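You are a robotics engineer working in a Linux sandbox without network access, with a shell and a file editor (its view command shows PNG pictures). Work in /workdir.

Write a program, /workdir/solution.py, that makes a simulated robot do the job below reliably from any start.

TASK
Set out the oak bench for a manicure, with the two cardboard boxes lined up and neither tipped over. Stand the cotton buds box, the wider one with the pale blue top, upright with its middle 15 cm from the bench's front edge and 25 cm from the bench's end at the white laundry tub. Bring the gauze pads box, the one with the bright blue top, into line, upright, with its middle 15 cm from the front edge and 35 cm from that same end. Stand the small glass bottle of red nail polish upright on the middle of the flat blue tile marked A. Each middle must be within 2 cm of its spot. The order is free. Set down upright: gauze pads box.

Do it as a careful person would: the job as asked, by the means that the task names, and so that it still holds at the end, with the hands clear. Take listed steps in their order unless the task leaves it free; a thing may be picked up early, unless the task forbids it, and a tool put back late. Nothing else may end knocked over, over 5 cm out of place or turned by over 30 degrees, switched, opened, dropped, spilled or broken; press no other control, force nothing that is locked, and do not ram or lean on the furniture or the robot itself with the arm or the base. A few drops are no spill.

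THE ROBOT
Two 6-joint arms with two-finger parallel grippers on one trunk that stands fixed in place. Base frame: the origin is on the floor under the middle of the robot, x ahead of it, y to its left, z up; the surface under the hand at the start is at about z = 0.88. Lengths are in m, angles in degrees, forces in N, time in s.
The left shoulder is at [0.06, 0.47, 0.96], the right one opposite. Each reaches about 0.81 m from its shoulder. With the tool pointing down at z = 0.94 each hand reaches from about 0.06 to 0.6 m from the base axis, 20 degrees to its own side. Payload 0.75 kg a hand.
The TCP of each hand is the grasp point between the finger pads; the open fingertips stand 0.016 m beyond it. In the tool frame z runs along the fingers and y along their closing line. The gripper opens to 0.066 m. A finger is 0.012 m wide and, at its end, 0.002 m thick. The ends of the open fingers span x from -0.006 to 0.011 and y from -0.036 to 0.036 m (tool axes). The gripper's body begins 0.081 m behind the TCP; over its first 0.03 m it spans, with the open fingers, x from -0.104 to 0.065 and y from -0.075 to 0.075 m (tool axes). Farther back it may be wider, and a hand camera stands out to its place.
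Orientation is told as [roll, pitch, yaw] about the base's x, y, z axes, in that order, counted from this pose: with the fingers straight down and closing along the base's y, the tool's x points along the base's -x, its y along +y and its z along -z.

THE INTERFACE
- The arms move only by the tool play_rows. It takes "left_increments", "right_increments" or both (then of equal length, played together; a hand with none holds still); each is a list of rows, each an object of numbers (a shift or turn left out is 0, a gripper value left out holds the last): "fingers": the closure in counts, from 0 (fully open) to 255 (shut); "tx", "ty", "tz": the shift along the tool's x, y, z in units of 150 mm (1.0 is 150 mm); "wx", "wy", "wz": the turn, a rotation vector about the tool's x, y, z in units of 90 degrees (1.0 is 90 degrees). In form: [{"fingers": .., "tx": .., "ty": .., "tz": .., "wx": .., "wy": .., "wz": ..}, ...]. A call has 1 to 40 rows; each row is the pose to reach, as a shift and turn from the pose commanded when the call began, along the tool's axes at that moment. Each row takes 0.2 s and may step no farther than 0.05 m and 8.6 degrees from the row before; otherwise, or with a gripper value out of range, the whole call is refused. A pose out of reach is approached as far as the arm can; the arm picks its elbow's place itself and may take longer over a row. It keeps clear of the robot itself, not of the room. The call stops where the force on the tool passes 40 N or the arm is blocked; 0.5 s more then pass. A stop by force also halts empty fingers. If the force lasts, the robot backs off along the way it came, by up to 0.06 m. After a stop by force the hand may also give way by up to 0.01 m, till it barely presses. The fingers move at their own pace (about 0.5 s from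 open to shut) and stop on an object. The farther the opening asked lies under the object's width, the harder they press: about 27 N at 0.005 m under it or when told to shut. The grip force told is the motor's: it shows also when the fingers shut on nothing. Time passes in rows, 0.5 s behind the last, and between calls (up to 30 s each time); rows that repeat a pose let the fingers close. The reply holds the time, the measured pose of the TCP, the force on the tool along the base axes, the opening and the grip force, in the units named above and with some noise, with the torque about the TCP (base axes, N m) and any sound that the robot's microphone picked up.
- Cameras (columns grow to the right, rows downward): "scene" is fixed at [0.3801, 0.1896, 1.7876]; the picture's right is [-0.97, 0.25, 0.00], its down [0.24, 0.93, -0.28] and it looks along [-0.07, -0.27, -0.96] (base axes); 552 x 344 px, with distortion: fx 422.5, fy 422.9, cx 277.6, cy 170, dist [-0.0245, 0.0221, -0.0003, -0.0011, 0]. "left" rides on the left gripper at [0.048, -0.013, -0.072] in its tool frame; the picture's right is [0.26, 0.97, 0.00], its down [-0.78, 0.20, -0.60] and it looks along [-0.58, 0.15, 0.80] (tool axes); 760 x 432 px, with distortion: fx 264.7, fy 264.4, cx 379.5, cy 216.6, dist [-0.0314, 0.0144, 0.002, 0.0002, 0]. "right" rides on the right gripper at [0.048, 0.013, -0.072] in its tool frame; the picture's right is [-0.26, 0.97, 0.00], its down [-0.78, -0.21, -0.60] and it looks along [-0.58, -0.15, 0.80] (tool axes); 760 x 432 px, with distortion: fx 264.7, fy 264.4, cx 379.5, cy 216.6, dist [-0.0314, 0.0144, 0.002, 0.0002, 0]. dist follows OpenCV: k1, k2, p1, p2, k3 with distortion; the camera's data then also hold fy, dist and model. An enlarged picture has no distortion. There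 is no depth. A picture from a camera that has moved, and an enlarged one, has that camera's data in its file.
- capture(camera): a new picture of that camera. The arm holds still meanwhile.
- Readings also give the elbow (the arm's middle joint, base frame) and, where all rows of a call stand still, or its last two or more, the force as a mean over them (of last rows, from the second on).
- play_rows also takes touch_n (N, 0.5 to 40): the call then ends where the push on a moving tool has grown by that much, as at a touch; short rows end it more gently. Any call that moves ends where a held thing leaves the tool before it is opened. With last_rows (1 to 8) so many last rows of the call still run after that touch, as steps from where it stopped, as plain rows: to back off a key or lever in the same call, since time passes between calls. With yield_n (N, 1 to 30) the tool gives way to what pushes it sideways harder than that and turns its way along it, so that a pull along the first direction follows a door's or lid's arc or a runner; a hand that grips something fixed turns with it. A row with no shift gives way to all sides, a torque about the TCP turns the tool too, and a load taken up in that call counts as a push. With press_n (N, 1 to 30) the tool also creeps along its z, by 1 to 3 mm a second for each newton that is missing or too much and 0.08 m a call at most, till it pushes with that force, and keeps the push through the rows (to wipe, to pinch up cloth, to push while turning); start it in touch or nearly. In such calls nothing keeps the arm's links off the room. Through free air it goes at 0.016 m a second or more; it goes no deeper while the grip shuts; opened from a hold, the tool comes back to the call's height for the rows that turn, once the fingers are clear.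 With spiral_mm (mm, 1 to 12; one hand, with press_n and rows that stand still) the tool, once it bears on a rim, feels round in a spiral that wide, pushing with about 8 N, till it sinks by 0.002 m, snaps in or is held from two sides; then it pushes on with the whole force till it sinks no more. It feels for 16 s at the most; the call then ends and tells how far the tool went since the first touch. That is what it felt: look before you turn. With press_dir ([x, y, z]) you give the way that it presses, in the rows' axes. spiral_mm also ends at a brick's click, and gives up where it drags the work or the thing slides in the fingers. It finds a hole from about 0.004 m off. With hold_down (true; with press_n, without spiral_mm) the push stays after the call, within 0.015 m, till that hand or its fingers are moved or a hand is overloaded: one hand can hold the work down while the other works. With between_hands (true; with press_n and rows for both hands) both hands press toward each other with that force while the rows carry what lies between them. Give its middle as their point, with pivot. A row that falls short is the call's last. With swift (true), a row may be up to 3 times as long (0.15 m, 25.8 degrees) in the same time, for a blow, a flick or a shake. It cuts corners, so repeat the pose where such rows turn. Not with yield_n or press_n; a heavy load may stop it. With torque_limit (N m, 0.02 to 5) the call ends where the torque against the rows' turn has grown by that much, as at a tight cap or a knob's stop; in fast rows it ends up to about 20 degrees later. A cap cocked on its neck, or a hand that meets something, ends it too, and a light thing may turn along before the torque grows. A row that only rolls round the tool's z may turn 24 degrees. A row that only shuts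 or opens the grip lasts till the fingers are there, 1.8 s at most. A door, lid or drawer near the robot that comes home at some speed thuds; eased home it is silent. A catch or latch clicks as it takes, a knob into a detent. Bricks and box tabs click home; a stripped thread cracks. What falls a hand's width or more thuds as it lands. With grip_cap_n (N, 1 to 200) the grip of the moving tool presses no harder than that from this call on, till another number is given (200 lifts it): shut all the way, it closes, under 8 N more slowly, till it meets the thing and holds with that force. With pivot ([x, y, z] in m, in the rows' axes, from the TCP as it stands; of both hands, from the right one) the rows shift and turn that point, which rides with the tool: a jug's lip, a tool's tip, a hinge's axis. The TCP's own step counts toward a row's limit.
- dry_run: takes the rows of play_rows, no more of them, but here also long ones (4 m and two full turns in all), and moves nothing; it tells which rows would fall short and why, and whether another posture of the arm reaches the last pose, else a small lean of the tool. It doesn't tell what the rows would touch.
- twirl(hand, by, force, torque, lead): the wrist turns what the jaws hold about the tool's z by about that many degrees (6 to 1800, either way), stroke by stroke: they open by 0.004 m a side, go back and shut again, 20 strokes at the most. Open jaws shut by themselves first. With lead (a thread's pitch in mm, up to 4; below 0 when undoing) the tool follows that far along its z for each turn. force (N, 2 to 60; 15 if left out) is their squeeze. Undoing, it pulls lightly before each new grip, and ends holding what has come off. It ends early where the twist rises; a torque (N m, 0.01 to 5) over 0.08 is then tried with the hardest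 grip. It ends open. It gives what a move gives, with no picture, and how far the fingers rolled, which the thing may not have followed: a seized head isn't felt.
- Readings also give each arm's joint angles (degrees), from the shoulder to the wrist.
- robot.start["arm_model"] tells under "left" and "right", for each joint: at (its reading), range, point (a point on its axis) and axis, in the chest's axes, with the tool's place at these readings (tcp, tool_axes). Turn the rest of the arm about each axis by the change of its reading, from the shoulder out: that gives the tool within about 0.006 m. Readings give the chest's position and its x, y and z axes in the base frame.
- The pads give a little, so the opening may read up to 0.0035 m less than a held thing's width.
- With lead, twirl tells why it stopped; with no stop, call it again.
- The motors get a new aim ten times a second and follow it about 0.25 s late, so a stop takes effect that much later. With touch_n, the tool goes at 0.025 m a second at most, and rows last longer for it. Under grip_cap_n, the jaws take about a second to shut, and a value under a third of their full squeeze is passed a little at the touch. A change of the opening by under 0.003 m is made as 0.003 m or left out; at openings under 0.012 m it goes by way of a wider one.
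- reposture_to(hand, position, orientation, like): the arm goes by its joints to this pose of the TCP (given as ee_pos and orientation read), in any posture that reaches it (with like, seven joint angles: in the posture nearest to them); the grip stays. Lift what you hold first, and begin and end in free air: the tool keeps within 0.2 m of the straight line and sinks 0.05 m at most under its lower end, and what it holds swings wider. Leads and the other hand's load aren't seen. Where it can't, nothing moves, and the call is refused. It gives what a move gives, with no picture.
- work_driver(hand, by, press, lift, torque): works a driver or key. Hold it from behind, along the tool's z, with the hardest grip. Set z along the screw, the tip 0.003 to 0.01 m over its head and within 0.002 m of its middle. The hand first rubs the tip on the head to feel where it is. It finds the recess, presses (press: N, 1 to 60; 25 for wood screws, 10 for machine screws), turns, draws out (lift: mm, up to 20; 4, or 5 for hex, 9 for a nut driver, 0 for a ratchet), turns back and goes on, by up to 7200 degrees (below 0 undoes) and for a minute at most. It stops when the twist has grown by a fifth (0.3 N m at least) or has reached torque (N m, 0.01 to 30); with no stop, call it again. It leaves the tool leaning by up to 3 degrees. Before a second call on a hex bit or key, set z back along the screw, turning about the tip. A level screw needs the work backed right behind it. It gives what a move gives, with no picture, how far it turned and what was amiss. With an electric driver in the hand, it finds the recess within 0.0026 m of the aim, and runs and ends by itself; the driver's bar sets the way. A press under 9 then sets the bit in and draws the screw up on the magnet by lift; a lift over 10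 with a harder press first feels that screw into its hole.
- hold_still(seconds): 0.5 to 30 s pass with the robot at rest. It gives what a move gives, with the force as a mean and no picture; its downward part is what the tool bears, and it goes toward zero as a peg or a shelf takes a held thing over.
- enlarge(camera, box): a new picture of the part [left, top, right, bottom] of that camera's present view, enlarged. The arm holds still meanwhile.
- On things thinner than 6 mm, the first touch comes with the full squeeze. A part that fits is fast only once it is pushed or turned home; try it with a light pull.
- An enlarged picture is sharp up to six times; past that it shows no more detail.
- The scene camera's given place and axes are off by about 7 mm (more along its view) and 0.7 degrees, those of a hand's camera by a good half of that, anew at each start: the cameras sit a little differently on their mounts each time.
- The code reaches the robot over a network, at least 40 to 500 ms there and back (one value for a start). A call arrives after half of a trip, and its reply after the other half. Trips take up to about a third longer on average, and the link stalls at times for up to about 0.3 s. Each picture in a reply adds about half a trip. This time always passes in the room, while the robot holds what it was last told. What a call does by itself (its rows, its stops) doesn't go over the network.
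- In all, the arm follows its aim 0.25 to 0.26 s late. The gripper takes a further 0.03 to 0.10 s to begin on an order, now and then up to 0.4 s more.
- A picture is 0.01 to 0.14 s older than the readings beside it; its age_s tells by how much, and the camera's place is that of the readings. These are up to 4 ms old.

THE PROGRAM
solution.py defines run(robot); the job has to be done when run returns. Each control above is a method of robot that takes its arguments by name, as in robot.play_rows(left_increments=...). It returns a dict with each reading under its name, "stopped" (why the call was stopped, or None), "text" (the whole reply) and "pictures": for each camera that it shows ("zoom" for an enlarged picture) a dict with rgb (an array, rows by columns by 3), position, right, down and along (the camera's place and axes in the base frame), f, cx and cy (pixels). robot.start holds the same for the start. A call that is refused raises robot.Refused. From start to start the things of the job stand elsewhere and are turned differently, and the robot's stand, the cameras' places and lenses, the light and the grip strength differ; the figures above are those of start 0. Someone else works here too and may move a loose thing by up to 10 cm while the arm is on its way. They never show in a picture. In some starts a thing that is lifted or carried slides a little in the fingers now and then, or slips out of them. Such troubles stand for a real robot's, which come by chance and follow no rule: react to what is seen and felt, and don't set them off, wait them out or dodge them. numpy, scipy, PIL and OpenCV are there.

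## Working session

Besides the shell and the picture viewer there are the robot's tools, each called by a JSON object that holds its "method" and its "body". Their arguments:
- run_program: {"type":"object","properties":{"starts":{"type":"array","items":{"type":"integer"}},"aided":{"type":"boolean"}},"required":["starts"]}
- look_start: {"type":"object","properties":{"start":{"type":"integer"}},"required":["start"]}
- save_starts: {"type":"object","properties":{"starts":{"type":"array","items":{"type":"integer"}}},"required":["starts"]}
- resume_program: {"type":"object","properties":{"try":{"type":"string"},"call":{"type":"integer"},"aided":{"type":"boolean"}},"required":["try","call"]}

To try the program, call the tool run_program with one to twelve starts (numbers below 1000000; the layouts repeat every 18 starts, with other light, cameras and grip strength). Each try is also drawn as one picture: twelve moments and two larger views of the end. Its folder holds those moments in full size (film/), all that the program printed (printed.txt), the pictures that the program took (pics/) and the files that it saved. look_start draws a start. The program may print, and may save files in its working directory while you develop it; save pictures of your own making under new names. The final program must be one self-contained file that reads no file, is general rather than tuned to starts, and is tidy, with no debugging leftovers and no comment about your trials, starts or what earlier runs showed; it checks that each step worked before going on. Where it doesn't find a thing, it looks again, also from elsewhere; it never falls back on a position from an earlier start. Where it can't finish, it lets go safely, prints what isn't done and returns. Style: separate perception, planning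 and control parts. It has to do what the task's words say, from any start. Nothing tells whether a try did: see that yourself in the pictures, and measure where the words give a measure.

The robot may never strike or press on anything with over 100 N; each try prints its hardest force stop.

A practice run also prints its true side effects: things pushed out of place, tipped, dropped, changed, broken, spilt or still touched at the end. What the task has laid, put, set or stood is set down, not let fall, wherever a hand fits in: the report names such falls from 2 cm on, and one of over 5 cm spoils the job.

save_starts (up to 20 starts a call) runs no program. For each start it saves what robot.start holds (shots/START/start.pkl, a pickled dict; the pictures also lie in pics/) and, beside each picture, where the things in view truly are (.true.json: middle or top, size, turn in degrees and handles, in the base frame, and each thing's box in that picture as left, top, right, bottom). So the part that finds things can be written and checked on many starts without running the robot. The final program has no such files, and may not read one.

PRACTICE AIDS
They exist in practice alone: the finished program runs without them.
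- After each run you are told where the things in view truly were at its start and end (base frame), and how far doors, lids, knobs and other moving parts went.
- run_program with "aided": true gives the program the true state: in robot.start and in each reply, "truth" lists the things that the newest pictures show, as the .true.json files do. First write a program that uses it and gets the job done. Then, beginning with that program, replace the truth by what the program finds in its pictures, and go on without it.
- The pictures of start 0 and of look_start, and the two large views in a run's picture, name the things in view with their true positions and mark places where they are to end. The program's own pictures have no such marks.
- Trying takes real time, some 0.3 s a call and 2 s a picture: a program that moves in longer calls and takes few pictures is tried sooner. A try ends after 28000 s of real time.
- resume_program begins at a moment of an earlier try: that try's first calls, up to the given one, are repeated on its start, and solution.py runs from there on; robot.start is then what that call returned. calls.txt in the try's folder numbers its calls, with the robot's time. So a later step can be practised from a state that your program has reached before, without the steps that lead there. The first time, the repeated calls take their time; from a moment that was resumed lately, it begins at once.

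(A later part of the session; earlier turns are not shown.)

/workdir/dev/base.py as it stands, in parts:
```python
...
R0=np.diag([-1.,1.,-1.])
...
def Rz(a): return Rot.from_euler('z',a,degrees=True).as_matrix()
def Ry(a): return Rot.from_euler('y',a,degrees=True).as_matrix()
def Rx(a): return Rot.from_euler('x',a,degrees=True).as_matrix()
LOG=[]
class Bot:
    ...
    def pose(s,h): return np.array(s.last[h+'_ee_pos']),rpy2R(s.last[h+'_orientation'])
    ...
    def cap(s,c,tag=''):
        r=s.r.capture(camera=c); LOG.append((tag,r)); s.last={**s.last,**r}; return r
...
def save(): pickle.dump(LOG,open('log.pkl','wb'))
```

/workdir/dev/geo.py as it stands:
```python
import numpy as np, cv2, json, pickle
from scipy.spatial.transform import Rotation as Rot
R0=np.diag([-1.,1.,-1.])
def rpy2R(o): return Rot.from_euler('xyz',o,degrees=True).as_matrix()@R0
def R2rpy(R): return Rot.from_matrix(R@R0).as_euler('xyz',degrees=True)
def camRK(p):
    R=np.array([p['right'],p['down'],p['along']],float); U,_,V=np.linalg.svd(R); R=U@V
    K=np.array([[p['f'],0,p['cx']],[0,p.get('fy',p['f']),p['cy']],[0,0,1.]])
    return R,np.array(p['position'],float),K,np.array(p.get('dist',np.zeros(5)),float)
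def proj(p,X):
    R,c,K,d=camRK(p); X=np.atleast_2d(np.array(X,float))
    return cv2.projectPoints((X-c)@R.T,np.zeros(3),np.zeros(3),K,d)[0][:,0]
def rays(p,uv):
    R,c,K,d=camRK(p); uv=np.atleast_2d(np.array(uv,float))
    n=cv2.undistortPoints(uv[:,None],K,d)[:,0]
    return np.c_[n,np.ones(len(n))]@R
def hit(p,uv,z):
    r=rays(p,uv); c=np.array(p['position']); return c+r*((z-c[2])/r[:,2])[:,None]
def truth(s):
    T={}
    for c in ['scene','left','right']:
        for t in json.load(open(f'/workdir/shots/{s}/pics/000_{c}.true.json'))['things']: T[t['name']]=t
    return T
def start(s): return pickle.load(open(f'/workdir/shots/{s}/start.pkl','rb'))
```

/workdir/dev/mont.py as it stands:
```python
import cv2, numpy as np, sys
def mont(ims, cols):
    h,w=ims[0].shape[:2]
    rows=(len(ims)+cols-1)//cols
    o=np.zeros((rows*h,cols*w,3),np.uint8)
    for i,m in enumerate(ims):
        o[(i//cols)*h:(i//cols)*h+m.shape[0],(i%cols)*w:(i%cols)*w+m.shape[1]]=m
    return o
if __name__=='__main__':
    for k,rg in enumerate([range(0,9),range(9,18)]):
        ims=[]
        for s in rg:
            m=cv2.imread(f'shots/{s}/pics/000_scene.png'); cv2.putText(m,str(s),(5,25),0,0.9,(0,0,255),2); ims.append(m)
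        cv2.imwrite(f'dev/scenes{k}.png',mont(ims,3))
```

```bash
cd /workdir; ls -R runs/004_start0 | head -60; cut -c1-330 runs/004_start0/printed.txt | head -75; cat runs/004_start0/calls.txt | head -12 | cut -c1-200
```

```text
runs/004_start0:
calls.txt
film
film.png
log.pkl
pics
printed.txt
solution.py

runs/004_start0/film:
00_0s.png
01_6s.png
02_6s.png
03_6s.png
04_13s.png
05_18s.png
06_18s.png
07_24s.png
08_31s.png
09_36s.png
10_36s.png
11_41s.png

runs/004_start0/pics:
000_left.json
000_left.png
000_right.json
000_right.png
000_scene.json
000_scene.png
004_scene.json
004_scene.png
005_zoom.json
005_zoom.png
007_left.json
007_left.png
010_left.json
010_left.png
012_left.json
012_left.png
032_right.json
032_right.png
034_right.json
034_right.png
<class 'list'> [{'name': 'cotton buds box', 'centre': [0.393, 0.038, 0.92], 'size': [0.1, 0.04, 0.08], 'yaw': -90.0, 'tilt': 0, 'foot_top_z': [0.88, 0.96]}, {'name': 'oak bench', 'top': [0.55, 0.45, 0.88], 'size': [1.72, 0.62], 'yaw': -90.0}, {'name': 'gauze pads box', 'centre': [0.358, 0.174, 0.922], 'size': [0.0
park right t 2.9 cmd [ 0.3  -0.42  1.12] err [ 2.6 -0.2 -5. ] [ 0.3  0.5 -0.2] F [7.2, 2.3, -0.2] w 0.066 0.0 None [] [11.3, -19.9, 0.0, 99.9, 0.4, 100.5, 11.5]
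t: 2.9
left_ee_pos: [0.3385, 0.1048, 1.0456]
left_orientation: [0.6, 0.5, 0.0]
left_force: [-0.5, 1.0, -0.6]
left_wrist_torque: [0.04, -0.04, 0.06]
left_grip_width: 0.066
left_grasp_force: 0.0
left_joint angles: [52.6, 21.0, 0.0, 64.0, 0.1, 95.8, 52.6]
left_elbow: [0.159, 0.3399, 1.219]
right_ee_pos: [0.3026, -0.4202, 1.115]
right_orientation: [0.3, 0.5, -0.2]
right_force: [7.2, 2.3, -0.2]
right_wrist_torque: [-0.03, -0.43, -0.06]
right_grip_width: 0.066
right_grasp_force: 0.0
right_joint angles: [11.3, -19.9, 0.0, 99.9, 0.4, 100.5, 11.5]
right_elbow: [0.0149, -0.4789, 1.262]
right joints allow a turn about the tool's z of: [160.0, -180.0]
chest position: [0.0, 0.0001, 0.96]
chest axes: [[1.0, 0.0, 0.0], [0.0, 1.0, 0.0], [0.0, 0.0, 1.0]]
park left t 6.1 cmd [0.3  0.4  1.12] err [ 3.   0.5 -1.6] [-0.7  0.2  0.1] F [12.6, -5.0, 7.7] w 0.066 0.2 None [] [15.4, -19.1, 0.0, 98.5, 0.7, 100.7, 15.6]
taken dict_keys(['stopped', 'text', 'taken', 'truth', 'pictures'])
1.57 times; it has an f, cx and cy of its own
{'position': array([0.3801, 0.1896, 1.7876]), 'right': array([-0.9678,  0.2518,  0.    ]), 'down': array([ 0.2416,  0.9287, -0.2814]), 'along': array([-0.0708, -0.2723, -0.9596]), 'f': 663.9, 'cx': 350.9, 'cy': 110.1, 'age_s': 0.086, 'rgb': (347, 552, 3)}
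hi left t 10.5 cmd [0.393 0.098 1.08 ] err [0.8 1.5 5.1] [-0.4 -0.2  0.3] F [-18.0, 20.7, -14.4] w 0.066 0.0 None [] [47.9, 34.4, 0.0, 33.9, 0.1, 111.4, -41.8]
mid left t 12.6 cmd [0.393 0.068 1.02 ] err [0.4 0.4 7.4] [-0.7 -0.5  0. ] F [3.2, -3.3, 6.7] w 0.066 0.1 None [] [50.3, 36.2, 0.0, 42.3, 0.1, 100.7, -39.8]
low left t 14.4 cmd [0.393 0.038 0.995] err [-0.4  1.7  4.4] [-0.3 -0.1  0. ] F [-19.5, 24.9, -9.8] w 0.066 0.0 None [] [52.3, 43.2, 0.0, 35.0, 0.1, 101.4, -37.8]
small left t 16.1 cmd [0.396 0.038 0.995] err [-2.2  0.2  4.2] [-0.3 -0.1  0. ] F [-20.0, 23.7, -9.9] w 0.066 0.1 None [] [52.3, 44.1, 0.0, 33.3, 0.1, 102.2, -37.8]
small left t 17.2 cmd [0.399 0.038 0.995] err [-1.5  0.1  4.6] [-0.3 -0.1  0. ] F [-6.1, 7.0, -0.4] w 0.066 0.1 None [] [52.0, 45.5, 0.0, 30.7, 0.1, 103.5, -38.1]
small left t 18.4 cmd [0.402 0.038 0.995] err [-1.6 -0.3  4.7] [-0.3 -0.1  0. ] F [-19.5, 24.3, -9.2] w 0.066 0.1 None [] [51.7, 46.7, 0.0, 28.5, 0.1, 104.5, -38.3]
small left t 19.6 cmd [0.399 0.038 0.995] err [ 1.1  0.3 -2.1] [0.1 0.2 0. ] F [10.2, -12.4, 7.9] w 0.066 0.0 None [] [51.7, 46.4, 0.0, 30.2, 0.1, 103.6, -38.3]
small left t 20.8 cmd [0.396 0.038 0.995] err [ 2.  -0.3 -6.5] [0.4 0.5 0. ] F [6.6, -8.0, 2.8] w 0.066 0.0 None [] [51.9, 46.3, 0.0, 31.3, 0.1, 103.1, -38.1]
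small left t 22.0 cmd [0.393 0.038 0.995] err [  1.9  -0.5 -14.6] [1.2 1.  0. ] F [21.8, -26.0, 7.2] w 0.066 0.0 None [] [52.2, 46.1, 0.0, 33.3, 0.1, 102.2, -37.8]
small left t 23.2 cmd [0.393 0.038 0.998] err [  1.3   0.3 -17.1] [1.3 1.2 0. ] F [-3.2, 3.9, -7.5] w 0.066 0.0 None [] [52.2, 46.2, 0.0, 33.1, 0.1, 102.5, -37.8]
small left t 24.4 cmd [0.393 0.038 1.001] err [  1.6   0.2 -12.2] [1.  0.9 0. ] F [-6.7, 8.7, -9.0] w 0.066 0.1 None [] [52.2, 46.3, 0.0, 31.4, 0.1, 103.7, -37.8]
small left t 25.6 cmd [0.393 0.038 1.004] err [ 1.3 -0.2 -9.9] [0.7 0.7 0. ] F [-1.1, 2.8, -3.6] w 0.066 0.0 None [] [52.2, 46.3, 0.0, 30.2, 0.1, 104.5, -37.8]
small left t 26.8 cmd [0.393 0.038 1.001] err [ 1.7 -0.2 -9.7] [0.7 0.7 0. ] F [16.9, -21.3, 7.2] w 0.066 0.0 None [] [52.2, 46.2, 0.0, 31.0, 0.1, 103.9, -37.8]
small left t 28.0 cmd [0.393 0.038 0.998] err [ 1.8 -1.1 -9.7] [0.8 0.7 0. ] F [17.1, -21.1, 7.2] w 0.066 0.0 None [] [52.2, 46.1, 0.0, 31.8, 0.1, 103.2, -37.8]
small left t 29.2 cmd [0.393 0.038 0.995] err [  1.7  -1.  -11.8] [0.9 0.9 0. ] F [19.6, -24.4, 7.5] w 0.066 0.0 None [] [52.2, 46.0, 0.0, 33.0, 0.1, 102.3, -37.8]
up left t 30.6 cmd [0.393 0.038 1.08 ] err [  0.6   0.5 -50. ] [-0.8 -0.5  0. ] F [-2.1, 3.1, 1.6] w 0.066 0.1 None [] [52.3, 50.4, 0.0, 15.1, 0.1, 113.6, -37.8]
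park left t 34.4 cmd [0.3  0.4  1.12] err [  0.6  -1.4 -57.5] [-0.7  0.4 -0.4] F [12.3, -5.5, 3.6] w 0.066 0.1 None [] [15.9, -20.3, 0.0, 110.3, 0.8, 90.3, 15.5]
corner right t 36.4 cmd [ 0.25 -0.3   1.15] err [-2.9 -1.8 -0.1] [ 0.4 -0.3  0. ] F [-5.4, -6.2, -11.5] w 0.066 0.0 None [] [41.8, -18.2, 0.0, 91.5, 0.1, 106.2, 41.9]
corner2 right t 40.4 cmd [ 0.35 -0.25  1.1 ] err [-3.9 -2.6  2. ] [ 0.3 -0.1  0.5] F [-11.7, -7.1, -6.3] w 0.066 0.0 None [] [37.2, 0.3, 0.0, 81.6, 0.2, 97.8, 126.6]
1 2.9 s play_rows
2 6.1 s play_rows
3 6.4 s capture
4 6.8 s enlarge
5 10.5 s play_rows
6 10.8 s capture
7 12.6 s play_rows
8 12.9 s capture
9 14.4 s play_rows
10 14.7 s capture
11 16.1 s play_rows
12 17.2 s play_rows
```

View /workdir/runs/004_start0/film.png

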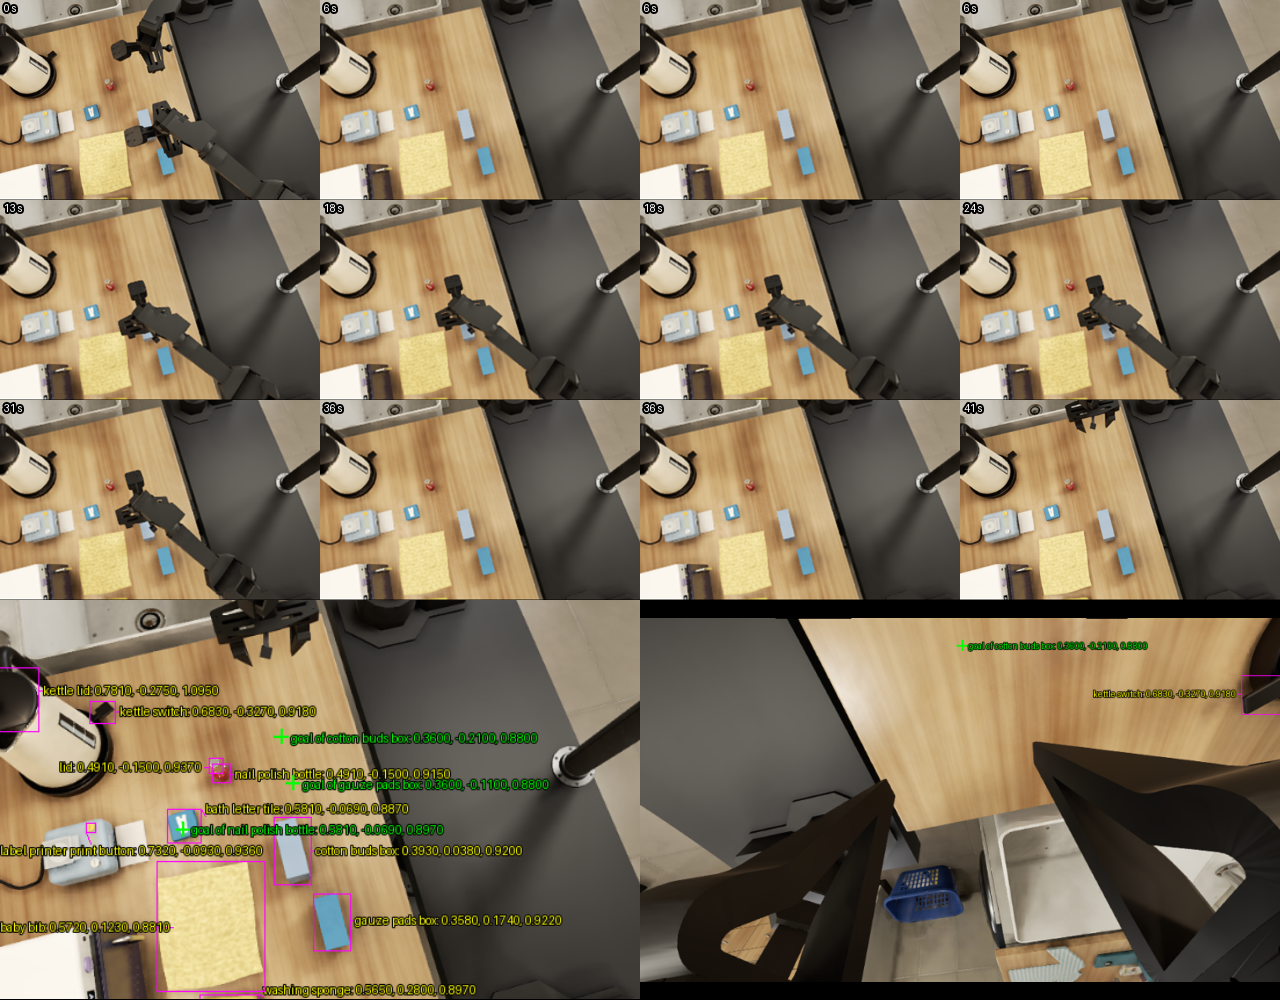

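```bash
cd /workdir; python3 - <<'E'
import sys; sys.path.insert(0,'dev')
from geo import *
from mont import mont
L=pickle.load(open('runs/004_start0/log.pkl','rb'))
def boxpts(t):
    a=np.radians(t['yaw']); R=np.array([[np.cos(a),-np.sin(a),0],[np.sin(a),np.cos(a),0],[0,0,1]])
    P=np.array([[i,j,k] for k in(-1,1) for i,j in((-1,-1),(1,-1),(1,1),(-1,1))])*np.array(t['size'])/2
    return P@R.T+t['centre']
T=truth(0)
ims=[]
for tag,r in L[1:]:
    for c,p in r['pictures'].items():
        m=p['rgb'][...,::-1].copy()
        for n in ['cotton buds box','gauze pads box','bath letter tile','nail polish bottle']:
            P=boxpts(T[n])
            if ((P-p['position'])@p['along']).min()<0.02: continue
            uv=proj(p,P)
            if np.abs(uv).max()>2000: continue
            for i,j in [(0,1),(1,2),(2,3),(3,0),(4,5),(5,6),(6,7),(7,4),(0,4),(1,5),(2,6),(3,7)]:
                cv2.line(m,tuple(int(v) for v in uv[i]),tuple(int(v) for v in uv[j]),(0,255,0),1)
        for a,b in (((0.21,-0.46),(0.21,0)),((0.21,-0.46),(0.5,-0.46))):
            P=np.linspace((*a,.88),(*b,.88),30); P=P[(P-p['position'])@p['along']>0.1]
            if len(P):
              for u in proj(p,P):
                if np.abs(u).max()<2000: cv2.circle(m,tuple(int(v) for v in u),1,(0,255,0),-1)
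        o=np.zeros((432,760,3),np.uint8); o[:m.shape[0],:m.shape[1]]=m
        if c!='scene': ims.append(o)
cv2.imwrite('dev/t.png',mont(ims,2))
E
```

```text
(no output)
```

View /workdir/dev/t.png

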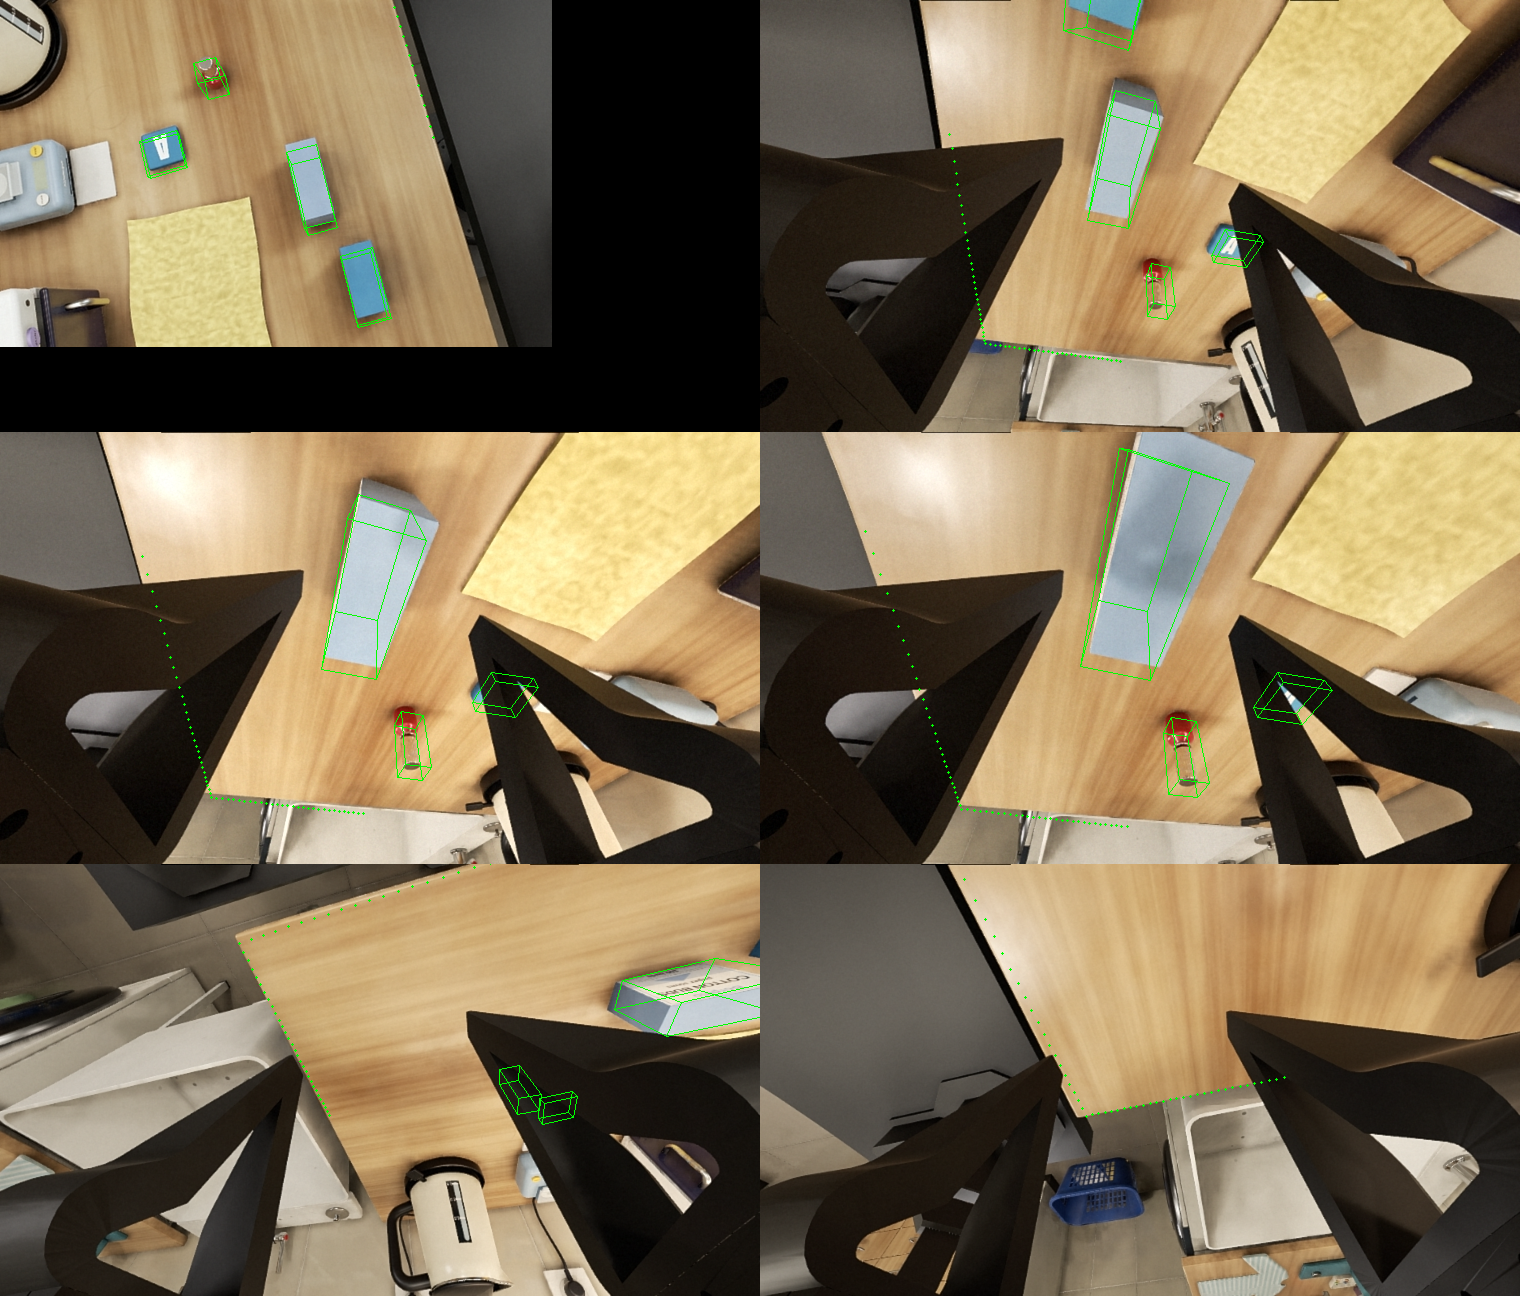

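```bash
cd /workdir; cat >> dev/base.py <<'E'
def home(b,h):
    p,R=b.pose(h)
    b.last=b.r.reposture_to(hand=h,position=[float(v) for v in p],orientation=[0,0,0],like=b.last[h+'_joint angles'])
    b.cmd[h]=(p,R0.copy()); print('home',b.last['t'],b.pose(h)[0]-p,b.last[h+'_orientation'],b.last['stopped'])
def zoom(b,P,half,tag):
    p=b.r.start['pictures']['scene']; d=np.array(P)-p['position']; z=d@p['along']
    u=p['cx']+p['f']*(d@p['right'])/z; v=p['cy']+p['f']*(d@p['down'])/z; s=p['f']*half/z
    box=[int(max(0,u-s*1.6)),int(max(0,v-s)),int(min(552,u+s*1.6)),int(min(344,v+s))]
    r=b.r.enlarge(camera='scene',box=box); LOG.append((tag,{**b.last,**r})); return r
def radial(h,p,lean):
    sh=np.array([0.06,0.47 if h=='left' else -0.47]); d=np.array(p[:2])-sh
    return Rz(np.degrees(np.arctan2(d[1],d[0])))@Ry(-lean)@R0
E
cat > dev/e2.py <<'E'
CM=[]
def run(robot):
    try: go(robot)
    finally: save(); pickle.dump(CM,open('cm.pkl','wb'))
def go(robot):
    b=Bot(robot)
    mv=b.move
    def m(h,p,R,**k):
        r=mv(h,p,R,**k); CM.append((h,np.array(p),R,r[h+'_joint angles'],r[h+'_ee_pos'],r[h+'_force'],k)); return r
    home(b,'left'); home(b,'right')
    m('left',[0.3,0.5,1.12],R0,tag='park')
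    r=robot.dry_run(right_increments=[dict(tx=-2.0),dict(tx=-3.0)]); print(r)
    p=np.array([0.42,0.05,1.08])
    R=radial('right',p,88)
    m('right',[0.35,-0.1,1.12],radial('right',p,45),tag='h')
    m('right',p,R,tag='h0'); zoom(b,p-0.1*R[:,2],0.13,'h0')
    m('right',p,R@Rz(90),tag='h90'); zoom(b,p-0.1*R[:,2],0.13,'h90')
    m('right',p,R@Rz(-90),tag='h-90'); zoom(b,p-0.1*R[:,2],0.13,'h-90')
    m('right',p,R@Rz(-160),tag='h-160'); zoom(b,p-0.1*R[:,2],0.13,'h-160')
    m('right',p,R,tag='h0')
    c=np.array(b.truth('nail polish bottle')['centre'])
    zoom(b,c,0.06,'bottle')
    m('right',[0.35,-0.2,1.1],radial('right',c,45),tag='x')
    for lean in (50,25):
        R=radial('right',c,lean)
        g=np.array([c[0],c[1],0.937])
        for back,up in ((0.08,0.03),(0.04,0.01),(0.0,0.0)):
            m('right',g-back*R[:,2]+[0,0,up],R,tag=f'b{lean}',step=0.02); b.cap('right',f'b{lean}')
        m('right',g-0.08*R[:,2]+[0,0,0.03],R,tag='out')
    R=Rz(90)@R0; R=Rx(20)@R
    p=np.array([0.35,-0.12,1.02])
    m('right',p,R,tag='line')
    for d in [(0,-.03,0)]*4+[(0,.03,0)]*6+[(0,0,.005)]*4+[(0,0,-.005)]*6+[(0,0,.01)]+[(-.01,0,0)]*3+[(.01,0,0)]*3:
        p=p+d; m('right',p,R,tag='line',step=0.01)
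    for f in (60,120,180,255,0):
        m('right',p,R,tag='f%d'%f,fingers=f,hold=3); b.cap('right','f%d'%f)
E
cat dev/base.py dev/e2.py > solution.py
```

```text
(no output)
```

{"method": "run_program", "body": {"starts": [5], "aided": true}}

```text
start 5: the program ran to its end; ended at 91 s after 68 calls; force stops 0; side effects: none; picture: runs/005_start5/film.png
truly, at the start (base frame, m): cotton buds box middle [0.393, 0.027, 0.92], turned -90.0 degrees; oak bench top [0.55, 0.45, 0.88], turned -90.0 degrees; gauze pads box middle [0.378, 0.188, 0.922], turned -90.0 degrees; nail polish bottle middle [0.528, -0.15, 0.915], turned -90.0 degrees; bath letter tile middle [0.522, -0.057, 0.887], turned 158.0 degrees; lid middle [0.528, -0.15, 0.937], turned -90.0 degrees; baby bib middle [0.572, 0.123, 0.881], its own corners [[0.48, 0.028, 0.881], [0.647, 0.017, 0.881], [0.66, 0.213, 0.881], [0.493, 0.224, 0.881]], 100% lying open; washing sponge middle [0.565, 0.28, 0.897]; tablet tin lid middle [0.575, 0.38, 0.919], turned to -0.0 degrees (shut 0.0, open 125.0)
truly, at the end (base frame, m): cotton buds box middle [0.393, 0.027, 0.92], turned -90.0 degrees; oak bench top [0.55, 0.45, 0.88], turned -90.0 degrees; gauze pads box middle [0.378, 0.188, 0.922], turned -90.0 degrees; nail polish bottle middle [0.528, -0.15, 0.915], turned -90.0 degrees; bath letter tile middle [0.522, -0.057, 0.887], turned 158.0 degrees; lid middle [0.528, -0.15, 0.937], turned -90.0 degrees; bottle teat middle [0.52, 0.58, 0.898], turned -90.0 degrees; teething ring middle [0.565, 0.495, 0.887], turned -90.0 degrees; tablet tin lid middle [0.575, 0.38, 0.919], turned to -0.0 degrees (shut 0.0, open 125.0); baby bottle middle [0.577, 0.67, 0.938], turned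 -30.0 degrees; tablet tin middle [0.575, 0.38, 0.897], turned -94.0 degrees; lid middle [0.565, 0.75, 1.008], turned -50.0 degrees; baby dummy middle [0.595, 0.59, 0.898], turned -60.0 degrees; baby bottle middle [0.565, 0.75, 0.938], turned -50.0 degrees; baby bib middle [0.572, 0.123, 0.881], its own corners [[0.48, 0.028, 0.881], [0.647, 0.017, 0.881], [0.66, 0.213, 0.881], [0.493, 0.224, 0.881]], 100% lying open; washing sponge middle [0.565, 0.28, 0.897]
truly, parts that move: tablet tin lid turns from 0 (shut) to 125 (open) degrees: -0 at the start, -0 to -0 on the way, -0 at the end; ultraviolet sanitiser door turns from 0 (shut) to 110 (open) degrees: 0 at the start, 0 to 0 on the way, 0 at the end; label printer print button slides from 0 (shut) to 2 (open) mm: -0 at the start, -0 to -0 on the way, -0 at the end; label printer power button slides from 0 (shut) to 2 (open) mm: -0 at the start, -0 to -0 on the way, -0 at the end; kettle switch turns from 0 (shut) to 14 (open) degrees: 0 at the start, 0 to 0 on the way, 0 at the end; kettle lid turns from 0 (shut) to 82 (open) degrees: -0 at the start, -0 to -0 on the way, -0 at the end; label tape cover turns from 0 (shut) to 105 (open) degrees: -0 at the start, -0 to -0 on the way, -0 at the end
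err [-32.2 -67.9  40.8] [-15.8  11.1   0.1] F [14.0, 15.5, 7.4] w 0.066 0.0 None [] [48.0, 16.4, 0.0, 68.7, 11.0, 98.9, -38.9]
line right t 71.5 cmd [ 0.35  -0.06   1.015] err [-33.4 -68.9  41.3] [-15.8  11.1   0.2] F [13.8, 16.1, 7.0] w 0.066 0.1 None [] [48.0, 16.1, 0.0, 70.1, 11.0, 97.9, -39.2]
line right t 72.5 cmd [ 0.35 -0.06  1.01] err [-34.2 -69.7  41.3] [-15.8  11.1   0.2] F [13.7, 14.8, 6.5] w 0.066 0.1 None [] [48.0, 15.7, 0.0, 71.6, 11.0, 96.8, -39.4]
line right t 73.7 cmd [ 0.35 -0.06  1.02] err [-33.9 -69.4  42.3] [-15.6  10.8   0.3] F [-6.2, -5.5, -8.4] w 0.066 0.0 None [] [48.0, 15.7, 0.0, 69.5, 11.0, 98.5, -39.2]
line right t 74.9 cmd [ 0.34 -0.06  1.02] err [-30.6 -68.5  42.8] [-15.9  11.    0.2] F [14.3, 14.8, 6.5] w 0.066 0.1 None [] [48.7, 15.1, 0.0, 70.2, 11.0, 98.5, -38.3]
line right t 76.1 cmd [ 0.33 -0.06  1.02] err [-31.1 -68.4  44.5] [-15.9  10.9   0.2] F [13.9, 14.8, 7.7] w 0.066 0.0 None [] [49.9, 13.7, 0.0, 71.9, 11.0, 98.0, -37.3]
line right t 77.3 cmd [ 0.32 -0.06  1.02] err [-30.6 -67.7  46.9] [-15.9  10.9   0.3] F [12.6, 14.2, 7.7] w 0.066 0.0 None [] [50.9, 12.5, 0.0, 73.2, 11.0, 97.7, -36.3]
line right t 78.5 cmd [ 0.33 -0.06  1.02] err [-35.2 -69.8  49.5] [-15.4  10.5   0.1] F [-8.8, -8.3, -7.9] w 0.066 0.1 None [] [50.2, 12.5, 0.0, 72.7, 11.0, 97.7, -37.0]
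line right t 79.8 cmd [ 0.34 -0.06  1.02] err [-37.  -70.7  53.1] [-14.8  10.    0.2] F [-11.1, -11.6, -9.6] w 0.066 0.0 None [] [49.2, 13.0, 0.0, 71.2, 11.0, 98.1, -37.9]
line right t 81.0 cmd [ 0.35 -0.06  1.02] err [-36.8 -71.   51. ] [-14.8  10.1   0.1] F [-12.4, -13.3, -8.9] w 0.066 0.0 None [] [48.1, 14.4, 0.0, 69.6, 11.0, 98.6, -38.9]
f60 right t 82.5 cmd [ 0.35 -0.06  1.02] err [-35.9 -70.4  50.5] [-15.   10.2   0.2] F [-7.8, -8.6, -5.8] w 0.05 0.1 None [] [48.1, 14.8, 0.0, 69.1, 10.9, 98.8, -38.9]
f120 right t 84.3 cmd [ 0.35 -0.06  1.02] err [-35.4 -70.6  50.5] [-15.   10.2   0.2] F [-0.9, -1.3, 2.0] w 0.035 0.1 None [] [48.0, 14.8, 0.0, 69.1, 10.9, 98.8, -39.0]
f180 right t 85.9 cmd [ 0.35 -0.06  1.02] err [-35.2 -70.2  50.5] [-14.9  10.2   0.1] F [1.6, 3.2, 4.7] w 0.019 0.0 None [] [48.0, 14.8, 0.0, 69.1, 11.0, 98.8, -39.0]
f255 right t 87.7 cmd [ 0.35 -0.06  1.02] err [-35.1 -70.3  50.5] [-15.   10.2   0.1] F [-6.6, -6.0, -5.1] w 0.0 21.2 None [] [48.0, 14.8, 0.0, 69.1, 10.9, 98.8, -39.0]
f0 right t 90.5 cmd [ 0.35 -0.06  1.02] err [-35.4 -70.1  50.6] [-14.9  10.3   0.1] F [-1.0, -0.6, -1.1] w 0.066 0.0 None [] [48.0, 14.9, 0.0, 69.1, 11.1, 98.8, -39.0]
```

```bash
cd /workdir; cut -c1-260 runs/005_start5/printed.txt | head -26; grep -n "taken" runs/005_start5/printed.txt | head -2; python3 - <<'E'
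import sys; sys.path.insert(0,'dev')
from geo import *
from mont import mont
L=pickle.load(open('runs/005_start5/log.pkl','rb'))
ims=[]
for tag,r in L[1:]:
    for c,p in r['pictures'].items():
        m=p['rgb'][...,::-1].copy()
        if c=='zoom':
            if tag[0]=='h':
                P=np.array(r['right_ee_pos']); R=rpy2R(r['right_orientation'])
                ax=1 if tag in('h0','h-160') else 0
                for z in np.arange(-0.2,0.021,0.02):
                    for a in np.arange(-0.1,0.101,0.02):
                        u=proj(p,P+R[:,2]*z+R[:,ax]*a)[0]
                        cv2.circle(m,(int(u[0]),int(u[1])),1,(0,0,255) if abs(z)<1e-6 or abs(a)<1e-6 else (0,255,0),-1)
            o=np.zeros((350,560,3),np.uint8); o[:m.shape[0],:m.shape[1]]=m[:350,:560]; cv2.putText(o,tag,(5,20),0,.7,(0,0,255),2)
            ims.append(cv2.resize(o,None,fx=1.4,fy=1.4))
cv2.imwrite('dev/t.png',mont(ims,2))
E
```

```text
home 0.8 [ 0.0005 -0.0003 -0.0033] [0.6, 0.3, 0.1] None
home 1.6 [ 0.0005  0.0006 -0.0028] [-0.3, 0.5, 0.1] None
park left t 5.2 cmd [0.3  0.5  1.12] err [ 0.  -0.1 -6.6] [-0.1  0.8  0. ] F [-4.1, -2.3, -8.5] w 0.066 0.0 None [] [-7.1, -20.8, 0.0, 100.9, 0.0, 100.8, -7.1]
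{'stopped': None, 'text': 'right hand would fall short: row 1, 2 (row 1: joint 5 at its end (1 is at the shoulder); short by 0.143 m and 0.0 degrees; no clear posture reaches the last pose from here)', 'right hand would fall short': 'row 1, 2 (row 1: joint 5 a
h right t 8.3 cmd [ 0.35 -0.1   1.12] err [  1.9   3.4 -14.2] [-1.6  1.3  0.1] F [8.3, 10.3, 6.3] w 0.066 0.0 None [] [50.6, -4.0, 0.0, 96.2, 4.8, 45.2, -6.9]
h0 right t 10.1 cmd [0.42 0.05 1.08] err [-28.4 -60.8  12.6] [-15.   10.4  -0.1] F [2.1, -0.8, 5.3] w 0.066 0.1 None [] [53.7, 6.4, 0.0, 101.0, 26.0, 3.2, -26.5]
h90 right t 13.8 cmd [0.42 0.05 1.08] err [-29.1 -59.   11.7] [-14.5  10.1   0.3] F [2.6, -1.2, 2.0] w 0.066 0.1 None [] [53.7, 6.6, 0.0, 101.3, 47.9, 2.6, 41.5]
h-90 right t 20.0 cmd [0.42 0.05 1.08] err [-28.2 -60.6   8.3] [-15.1  10.6  -0.2] F [-6.1, -5.2, -0.5] w 0.066 0.0 None [] [53.7, 6.7, 0.0, 101.3, 27.4, 2.8, -117.9]
h-160 right t 23.1 cmd [0.42 0.05 1.08] err [-27.9 -60.6   8.1] [-15.   10.9  -0.7] F [-3.6, -4.8, -0.7] w 0.066 0.1 None [] [53.9, 6.8, 0.0, 101.3, 16.1, 2.6, -176.1]
h0 right t 28.7 cmd [0.42 0.05 1.08] err [-28.7 -59.1   9.7] [-14.7  10.    0.3] F [-0.4, 0.4, 0.1] w 0.066 0.1 None [] [53.6, 6.8, 0.0, 101.3, 47.1, 2.5, -47.9]
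x right t 31.9 cmd [ 0.35 -0.2   1.1 ] err [-15.1 -41.9  74.2] [-15.6  11.1   0.5] F [-1.2, 0.9, -8.5] w 0.066 0.0 None [] [45.2, -14.5, 0.0, 87.9, -10.0, 80.9, 7.0]
b50 right t 34.3 cmd [ 0.4774 -0.1846  1.0184] err [-34.2 -69.3  64.5] [-14.4  10.3   0.4] F [0.6, 2.3, 7.1] w 0.066 0.1 None [] [30.4, -5.7, 0.0, 98.6, -2.7, 53.4, -6.0]
b50 right t 35.9 cmd [ 0.5027 -0.1673  0.9727] err [-44.  -80.4  57.8] [-14.5  10.4   0.4] F [1.1, 1.5, 7.9] w 0.066 0.0 None [] [29.9, -1.2, 0.0, 103.6, -2.6, 44.0, -6.2]
b50 right t 37.5 cmd [ 0.528 -0.15   0.937] err [-50.6 -90.2  50.3] [-14.5  10.3   0.5] F [1.3, 1.2, 6.4] w 0.066 0.2 None [] [29.5, 4.6, 0.0, 105.0, -2.6, 36.8, -6.4]
out right t 39.3 cmd [ 0.4774 -0.1846  1.0184] err [-32.6 -70.3  46.7] [-15.4  11.8   0.5] F [2.1, -1.3, -8.9] w 0.066 0.0 None [] [30.2, -4.3, 0.0, 100.0, -2.6, 52.5, -6.3]
b25 right t 40.9 cmd [ 0.5001 -0.1691  1.0395] err [-31.9 -65.8  51.3] [-14.6  10.2   0.1] F [-15.2, -11.2, -10.7] w 0.066 0.1 None [] [32.3, 17.5, 0.0, 61.1, -5.6, 92.8, -4.3]
b25 right t 42.4 cmd [ 0.514  -0.1595  0.9833] err [-40.9 -77.6  42.1] [-15.2  11.1   0.5] F [12.8, 8.2, 4.9] w 0.066 0.1 None [] [31.7, 17.6, 0.0, 73.4, -5.5, 81.5, -4.1]
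b25 right t 44.0 cmd [ 0.528 -0.15   0.937] err [-49.9 -90.1  49.8] [-14.4  10.1   0.5] F [3.5, 1.9, 6.5] w 0.066 0.0 None [] [31.0, 17.9, 0.0, 80.4, -5.5, 72.8, -3.9]
out right t 45.8 cmd [ 0.5001 -0.1691  1.0395] err [-30.3 -66.7  49. ] [-14.6  10.6  -0.1] F [-14.7, -9.6, -11.1] w 0.066 0.0 None [] [32.1, 17.9, 0.0, 61.0, -5.5, 92.9, -4.2]
line right t 48.2 cmd [ 0.35 -0.12  1.02] err [-27.8 -66.1  57.8] [-15.5  10.6  -0.3] F [12.7, 10.5, 5.8] w 0.066 0.1 None [] [42.0, 8.2, 0.0, 76.9, 10.4, 99.4, -44.6]
line right t 49.6 cmd [ 0.35 -0.15  1.02] err [-29.4 -63.8  67.1] [-15.2  10.8   0.2] F [11.3, 10.9, 6.2] w 0.066 0.0 None [] [38.8, 4.5, 0.0, 80.1, 10.6, 100.4, -48.1]
line right t 51.0 cmd [ 0.35 -0.18  1.02] err [-28.4 -63.5  75.4] [-15.   10.8   0.2] F [12.1, 9.5, 6.4] w 0.066 0.0 None [] [35.0, 1.3, 0.0, 82.5, 10.4, 101.8, -51.8]
line right t 52.4 cmd [ 0.35 -0.21  1.02] err [-27.4 -62.8  84.5] [-14.9  10.8   0.2] F [9.8, 7.1, 3.7] w 0.066 0.0 None [] [30.9, -1.6, 0.0, 84.2, 10.1, 103.6, -55.7]
line right t 53.8 cmd [ 0.35 -0.24  1.02] err [-26.  -61.7  91.7] [-14.8  10.7   0.2] F [11.1, 7.7, 5.1] w 0.066 0.0 None [] [26.5, -3.9, 0.0, 85.4, 9.8, 105.4, -59.9]
line right t 55.2 cmd [ 0.35 -0.21  1.02] err [-32.  -69.   89.1] [-14.9  10.3   0.1] F [-9.9, -7.7, -7.5] w 0.066 0.0 None [] [30.5, -3.1, 0.0, 85.0, 9.9, 104.0, -56.0]
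line right t 56.7 cmd [ 0.35 -0.18  1.02] err [-33.  -69.9  81.2] [-14.9  10.2   0.2] F [-11.2, -8.4, -6.6] w 0.066 0.1 None [] [34.7, -0.4, 0.0, 83.4, 10.2, 102.2, -52.0]
```

View /workdir/dev/t.png

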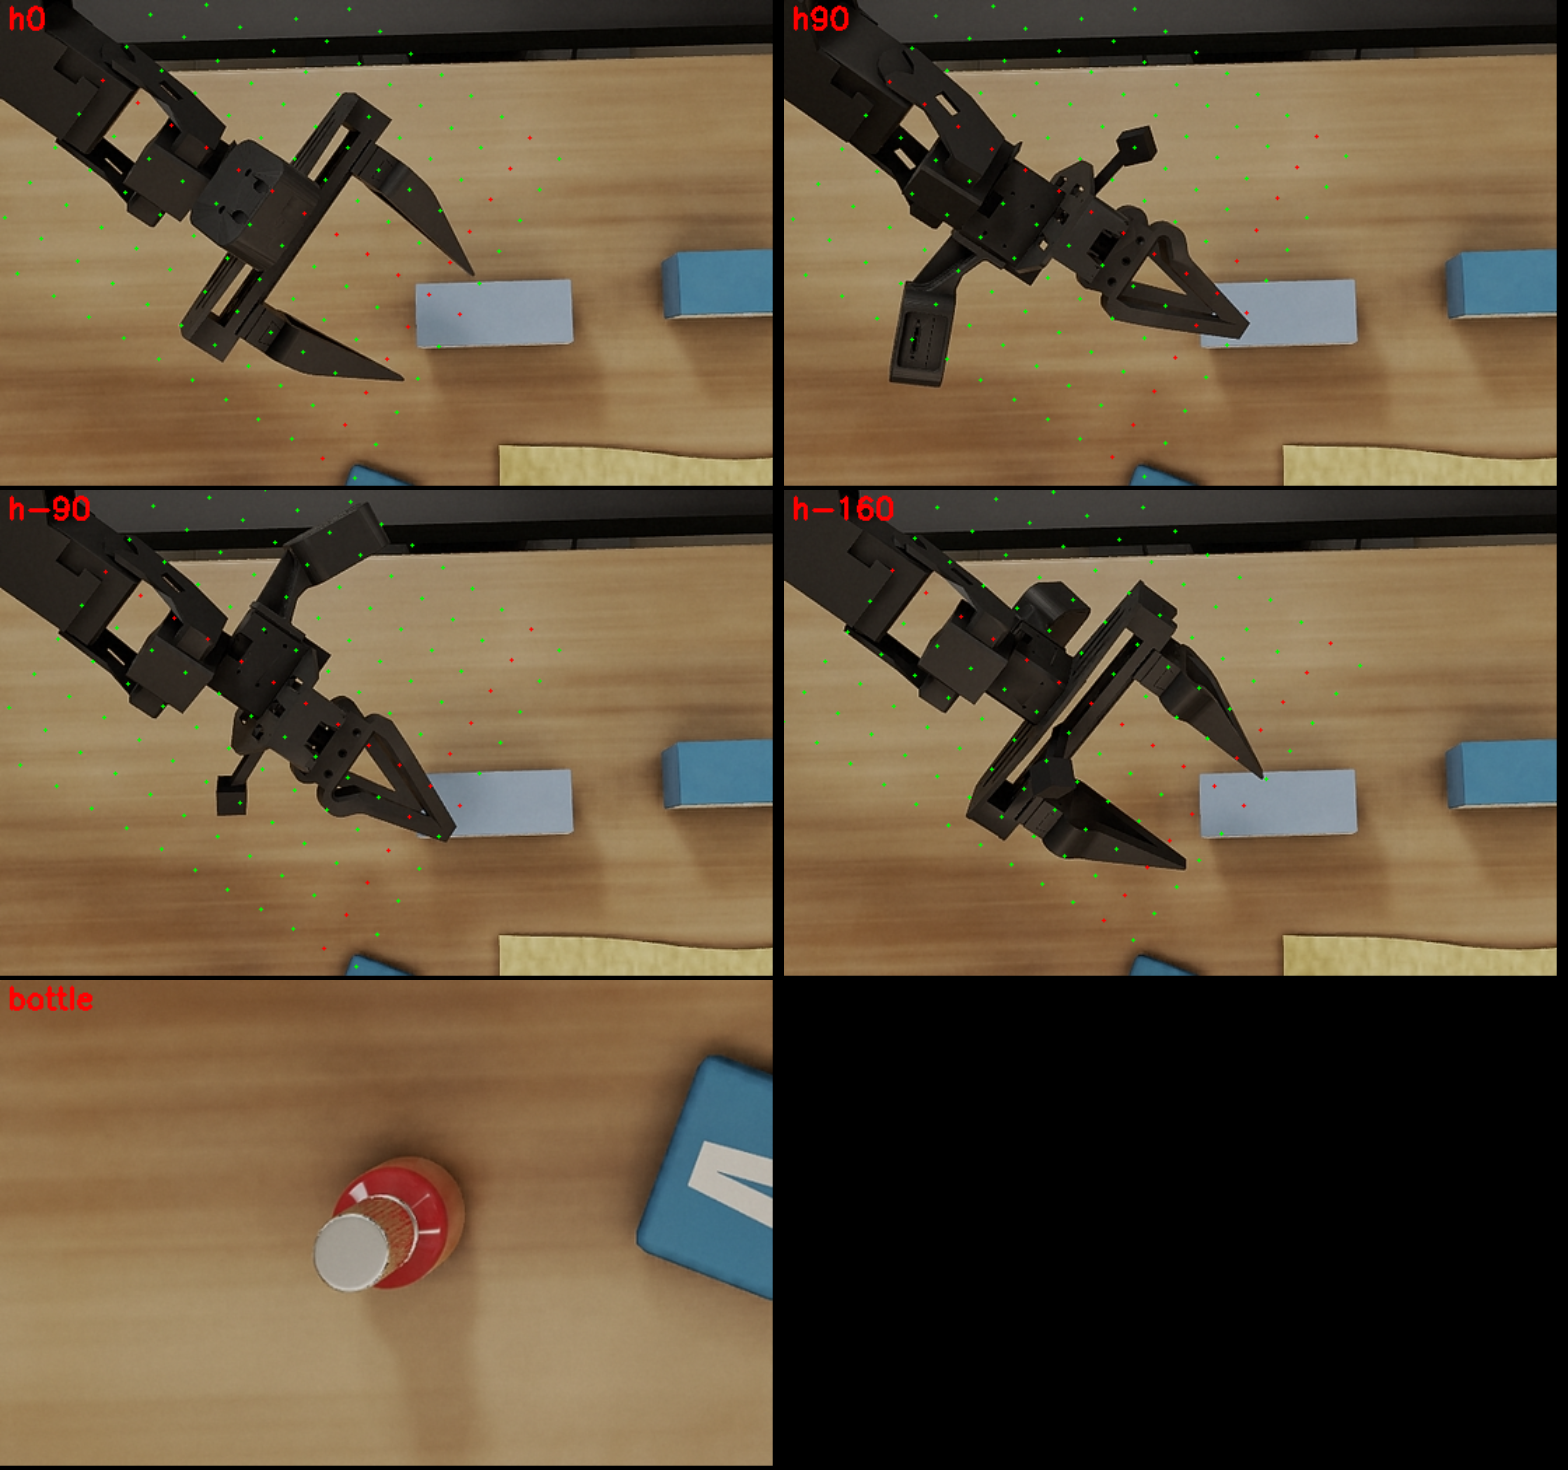

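```bash
cd /workdir; sed -n 4p runs/005_start5/printed.txt | cut -c1-900; python3 - <<'E'
import sys; sys.path.insert(0,'dev')
from geo import *
from mont import mont
L=pickle.load(open('runs/005_start5/log.pkl','rb'))
r=[r for t,r in L if t=='h0'][0]; print([k for k in r if not k.startswith(('left_','right_'))], r['stopped']); print(r['text'][-500:])
L4=pickle.load(open('runs/004_start0/log.pkl','rb'))
r=[r for t,r in L4 if t=='up'][0]; print([k for k in r if not k.startswith(('left_','right_'))], r['stopped']); print(r['text'][-400:])
ims=[]
for tag,r in L[1:]:
    for c,p in r['pictures'].items():
        if c=='right':
            m=p['rgb'][...,::-1].copy(); cv2.putText(m,tag,(5,20),0,.7,(0,0,255),2); ims.append(m)
cv2.imwrite('dev/t.png',mont([ims[i] for i in (1,2,5,6,7,9)],2))
E
```

```text
{'stopped': None, 'text': 'right hand would fall short: row 1, 2 (row 1: joint 5 at its end (1 is at the shoulder); short by 0.143 m and 0.0 degrees; no clear posture reaches the last pose from here)', 'right hand would fall short': 'row 1, 2 (row 1: joint 5 at its end (1 is at the shoulder); short by 0.143 m and 0.0 degrees; no clear posture reaches the last pose from here)', 'truth': [{'name': 'cotton buds box', 'centre': [0.393, 0.027, 0.92], 'size': [0.1, 0.04, 0.08], 'yaw': -90.0, 'tilt': 0, 'foot_top_z': [0.88, 0.96]}, {'name': 'oak bench', 'top': [0.55, 0.45, 0.88], 'size': [1.72, 0.62], 'yaw': -90.0}, {'name': 'gauze pads box', 'centre': [0.378, 0.188, 0.922], 'size': [0.085, 0.04, 0.085], 'yaw': -90.0, 'tilt': 0, 'foot_top_z': [0.88, 0.965]}, {'name': 'nail polish bottle', 'centre': [0.528, -0.15, 0.915], 'size': [0.03, 0.03, 0.07], 'yaw': -90.0, 'tilt': 0, 'foot_top_z': [0.88, 
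['stopped', 'text', 't', 'right hand out of reach, approached as far as the arm can', "right joints allow a turn about the tool's z of", 'chest position', 'chest axes', 'truth', 'pictures'] None
rist_torque: [-0.29, 0.21, 0.21]
right_grip_width: 0.066
right_grasp_force: 0.1
right_joint angles: [53.7, 6.4, 0.0, 101.0, 26.0, 3.2, -26.5]
right_elbow: [0.1148, -0.395, 1.2509]
right hand out of reach, approached as far as the arm can: row 5 (row 5: the arm can't take that pose from this posture; short by 0.02 m and 5.0 degrees)
right joints allow a turn about the tool's z of: [230.0, -160.0]
chest position: [-0.0001, -0.0, 0.96]
chest axes: [[1.0, 0.0, 0.0], [0.0, 1.0, 0.0], [0.0, 0.0, 1.0]]
['stopped', 'text', 't', 'left hand out of reach, approached as far as the arm can', "left joints allow a turn about the tool's z of", 'chest position', 'chest axes', 'truth', 'pictures'] None
: [0.4, 0.3, -0.3]
right_force: [4.1, 1.8, 0.2]
right_wrist_torque: [-0.04, -0.07, -0.03]
right_grip_width: 0.066
right_grasp_force: 0.0
right_joint angles: [11.1, -20.3, 0.0, 99.9, 0.5, 100.7, 11.4]
right_elbow: [0.013, -0.479, 1.2622]
left joints allow a turn about the tool's z of: [130.0, -210.0]
chest position: [0.0, 0.0001, 0.96]
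chest axes: [[1.0, 0.0, 0.0], [0.0, 1.0, 0.0], [0.0, 0.0, 1.0]]
```

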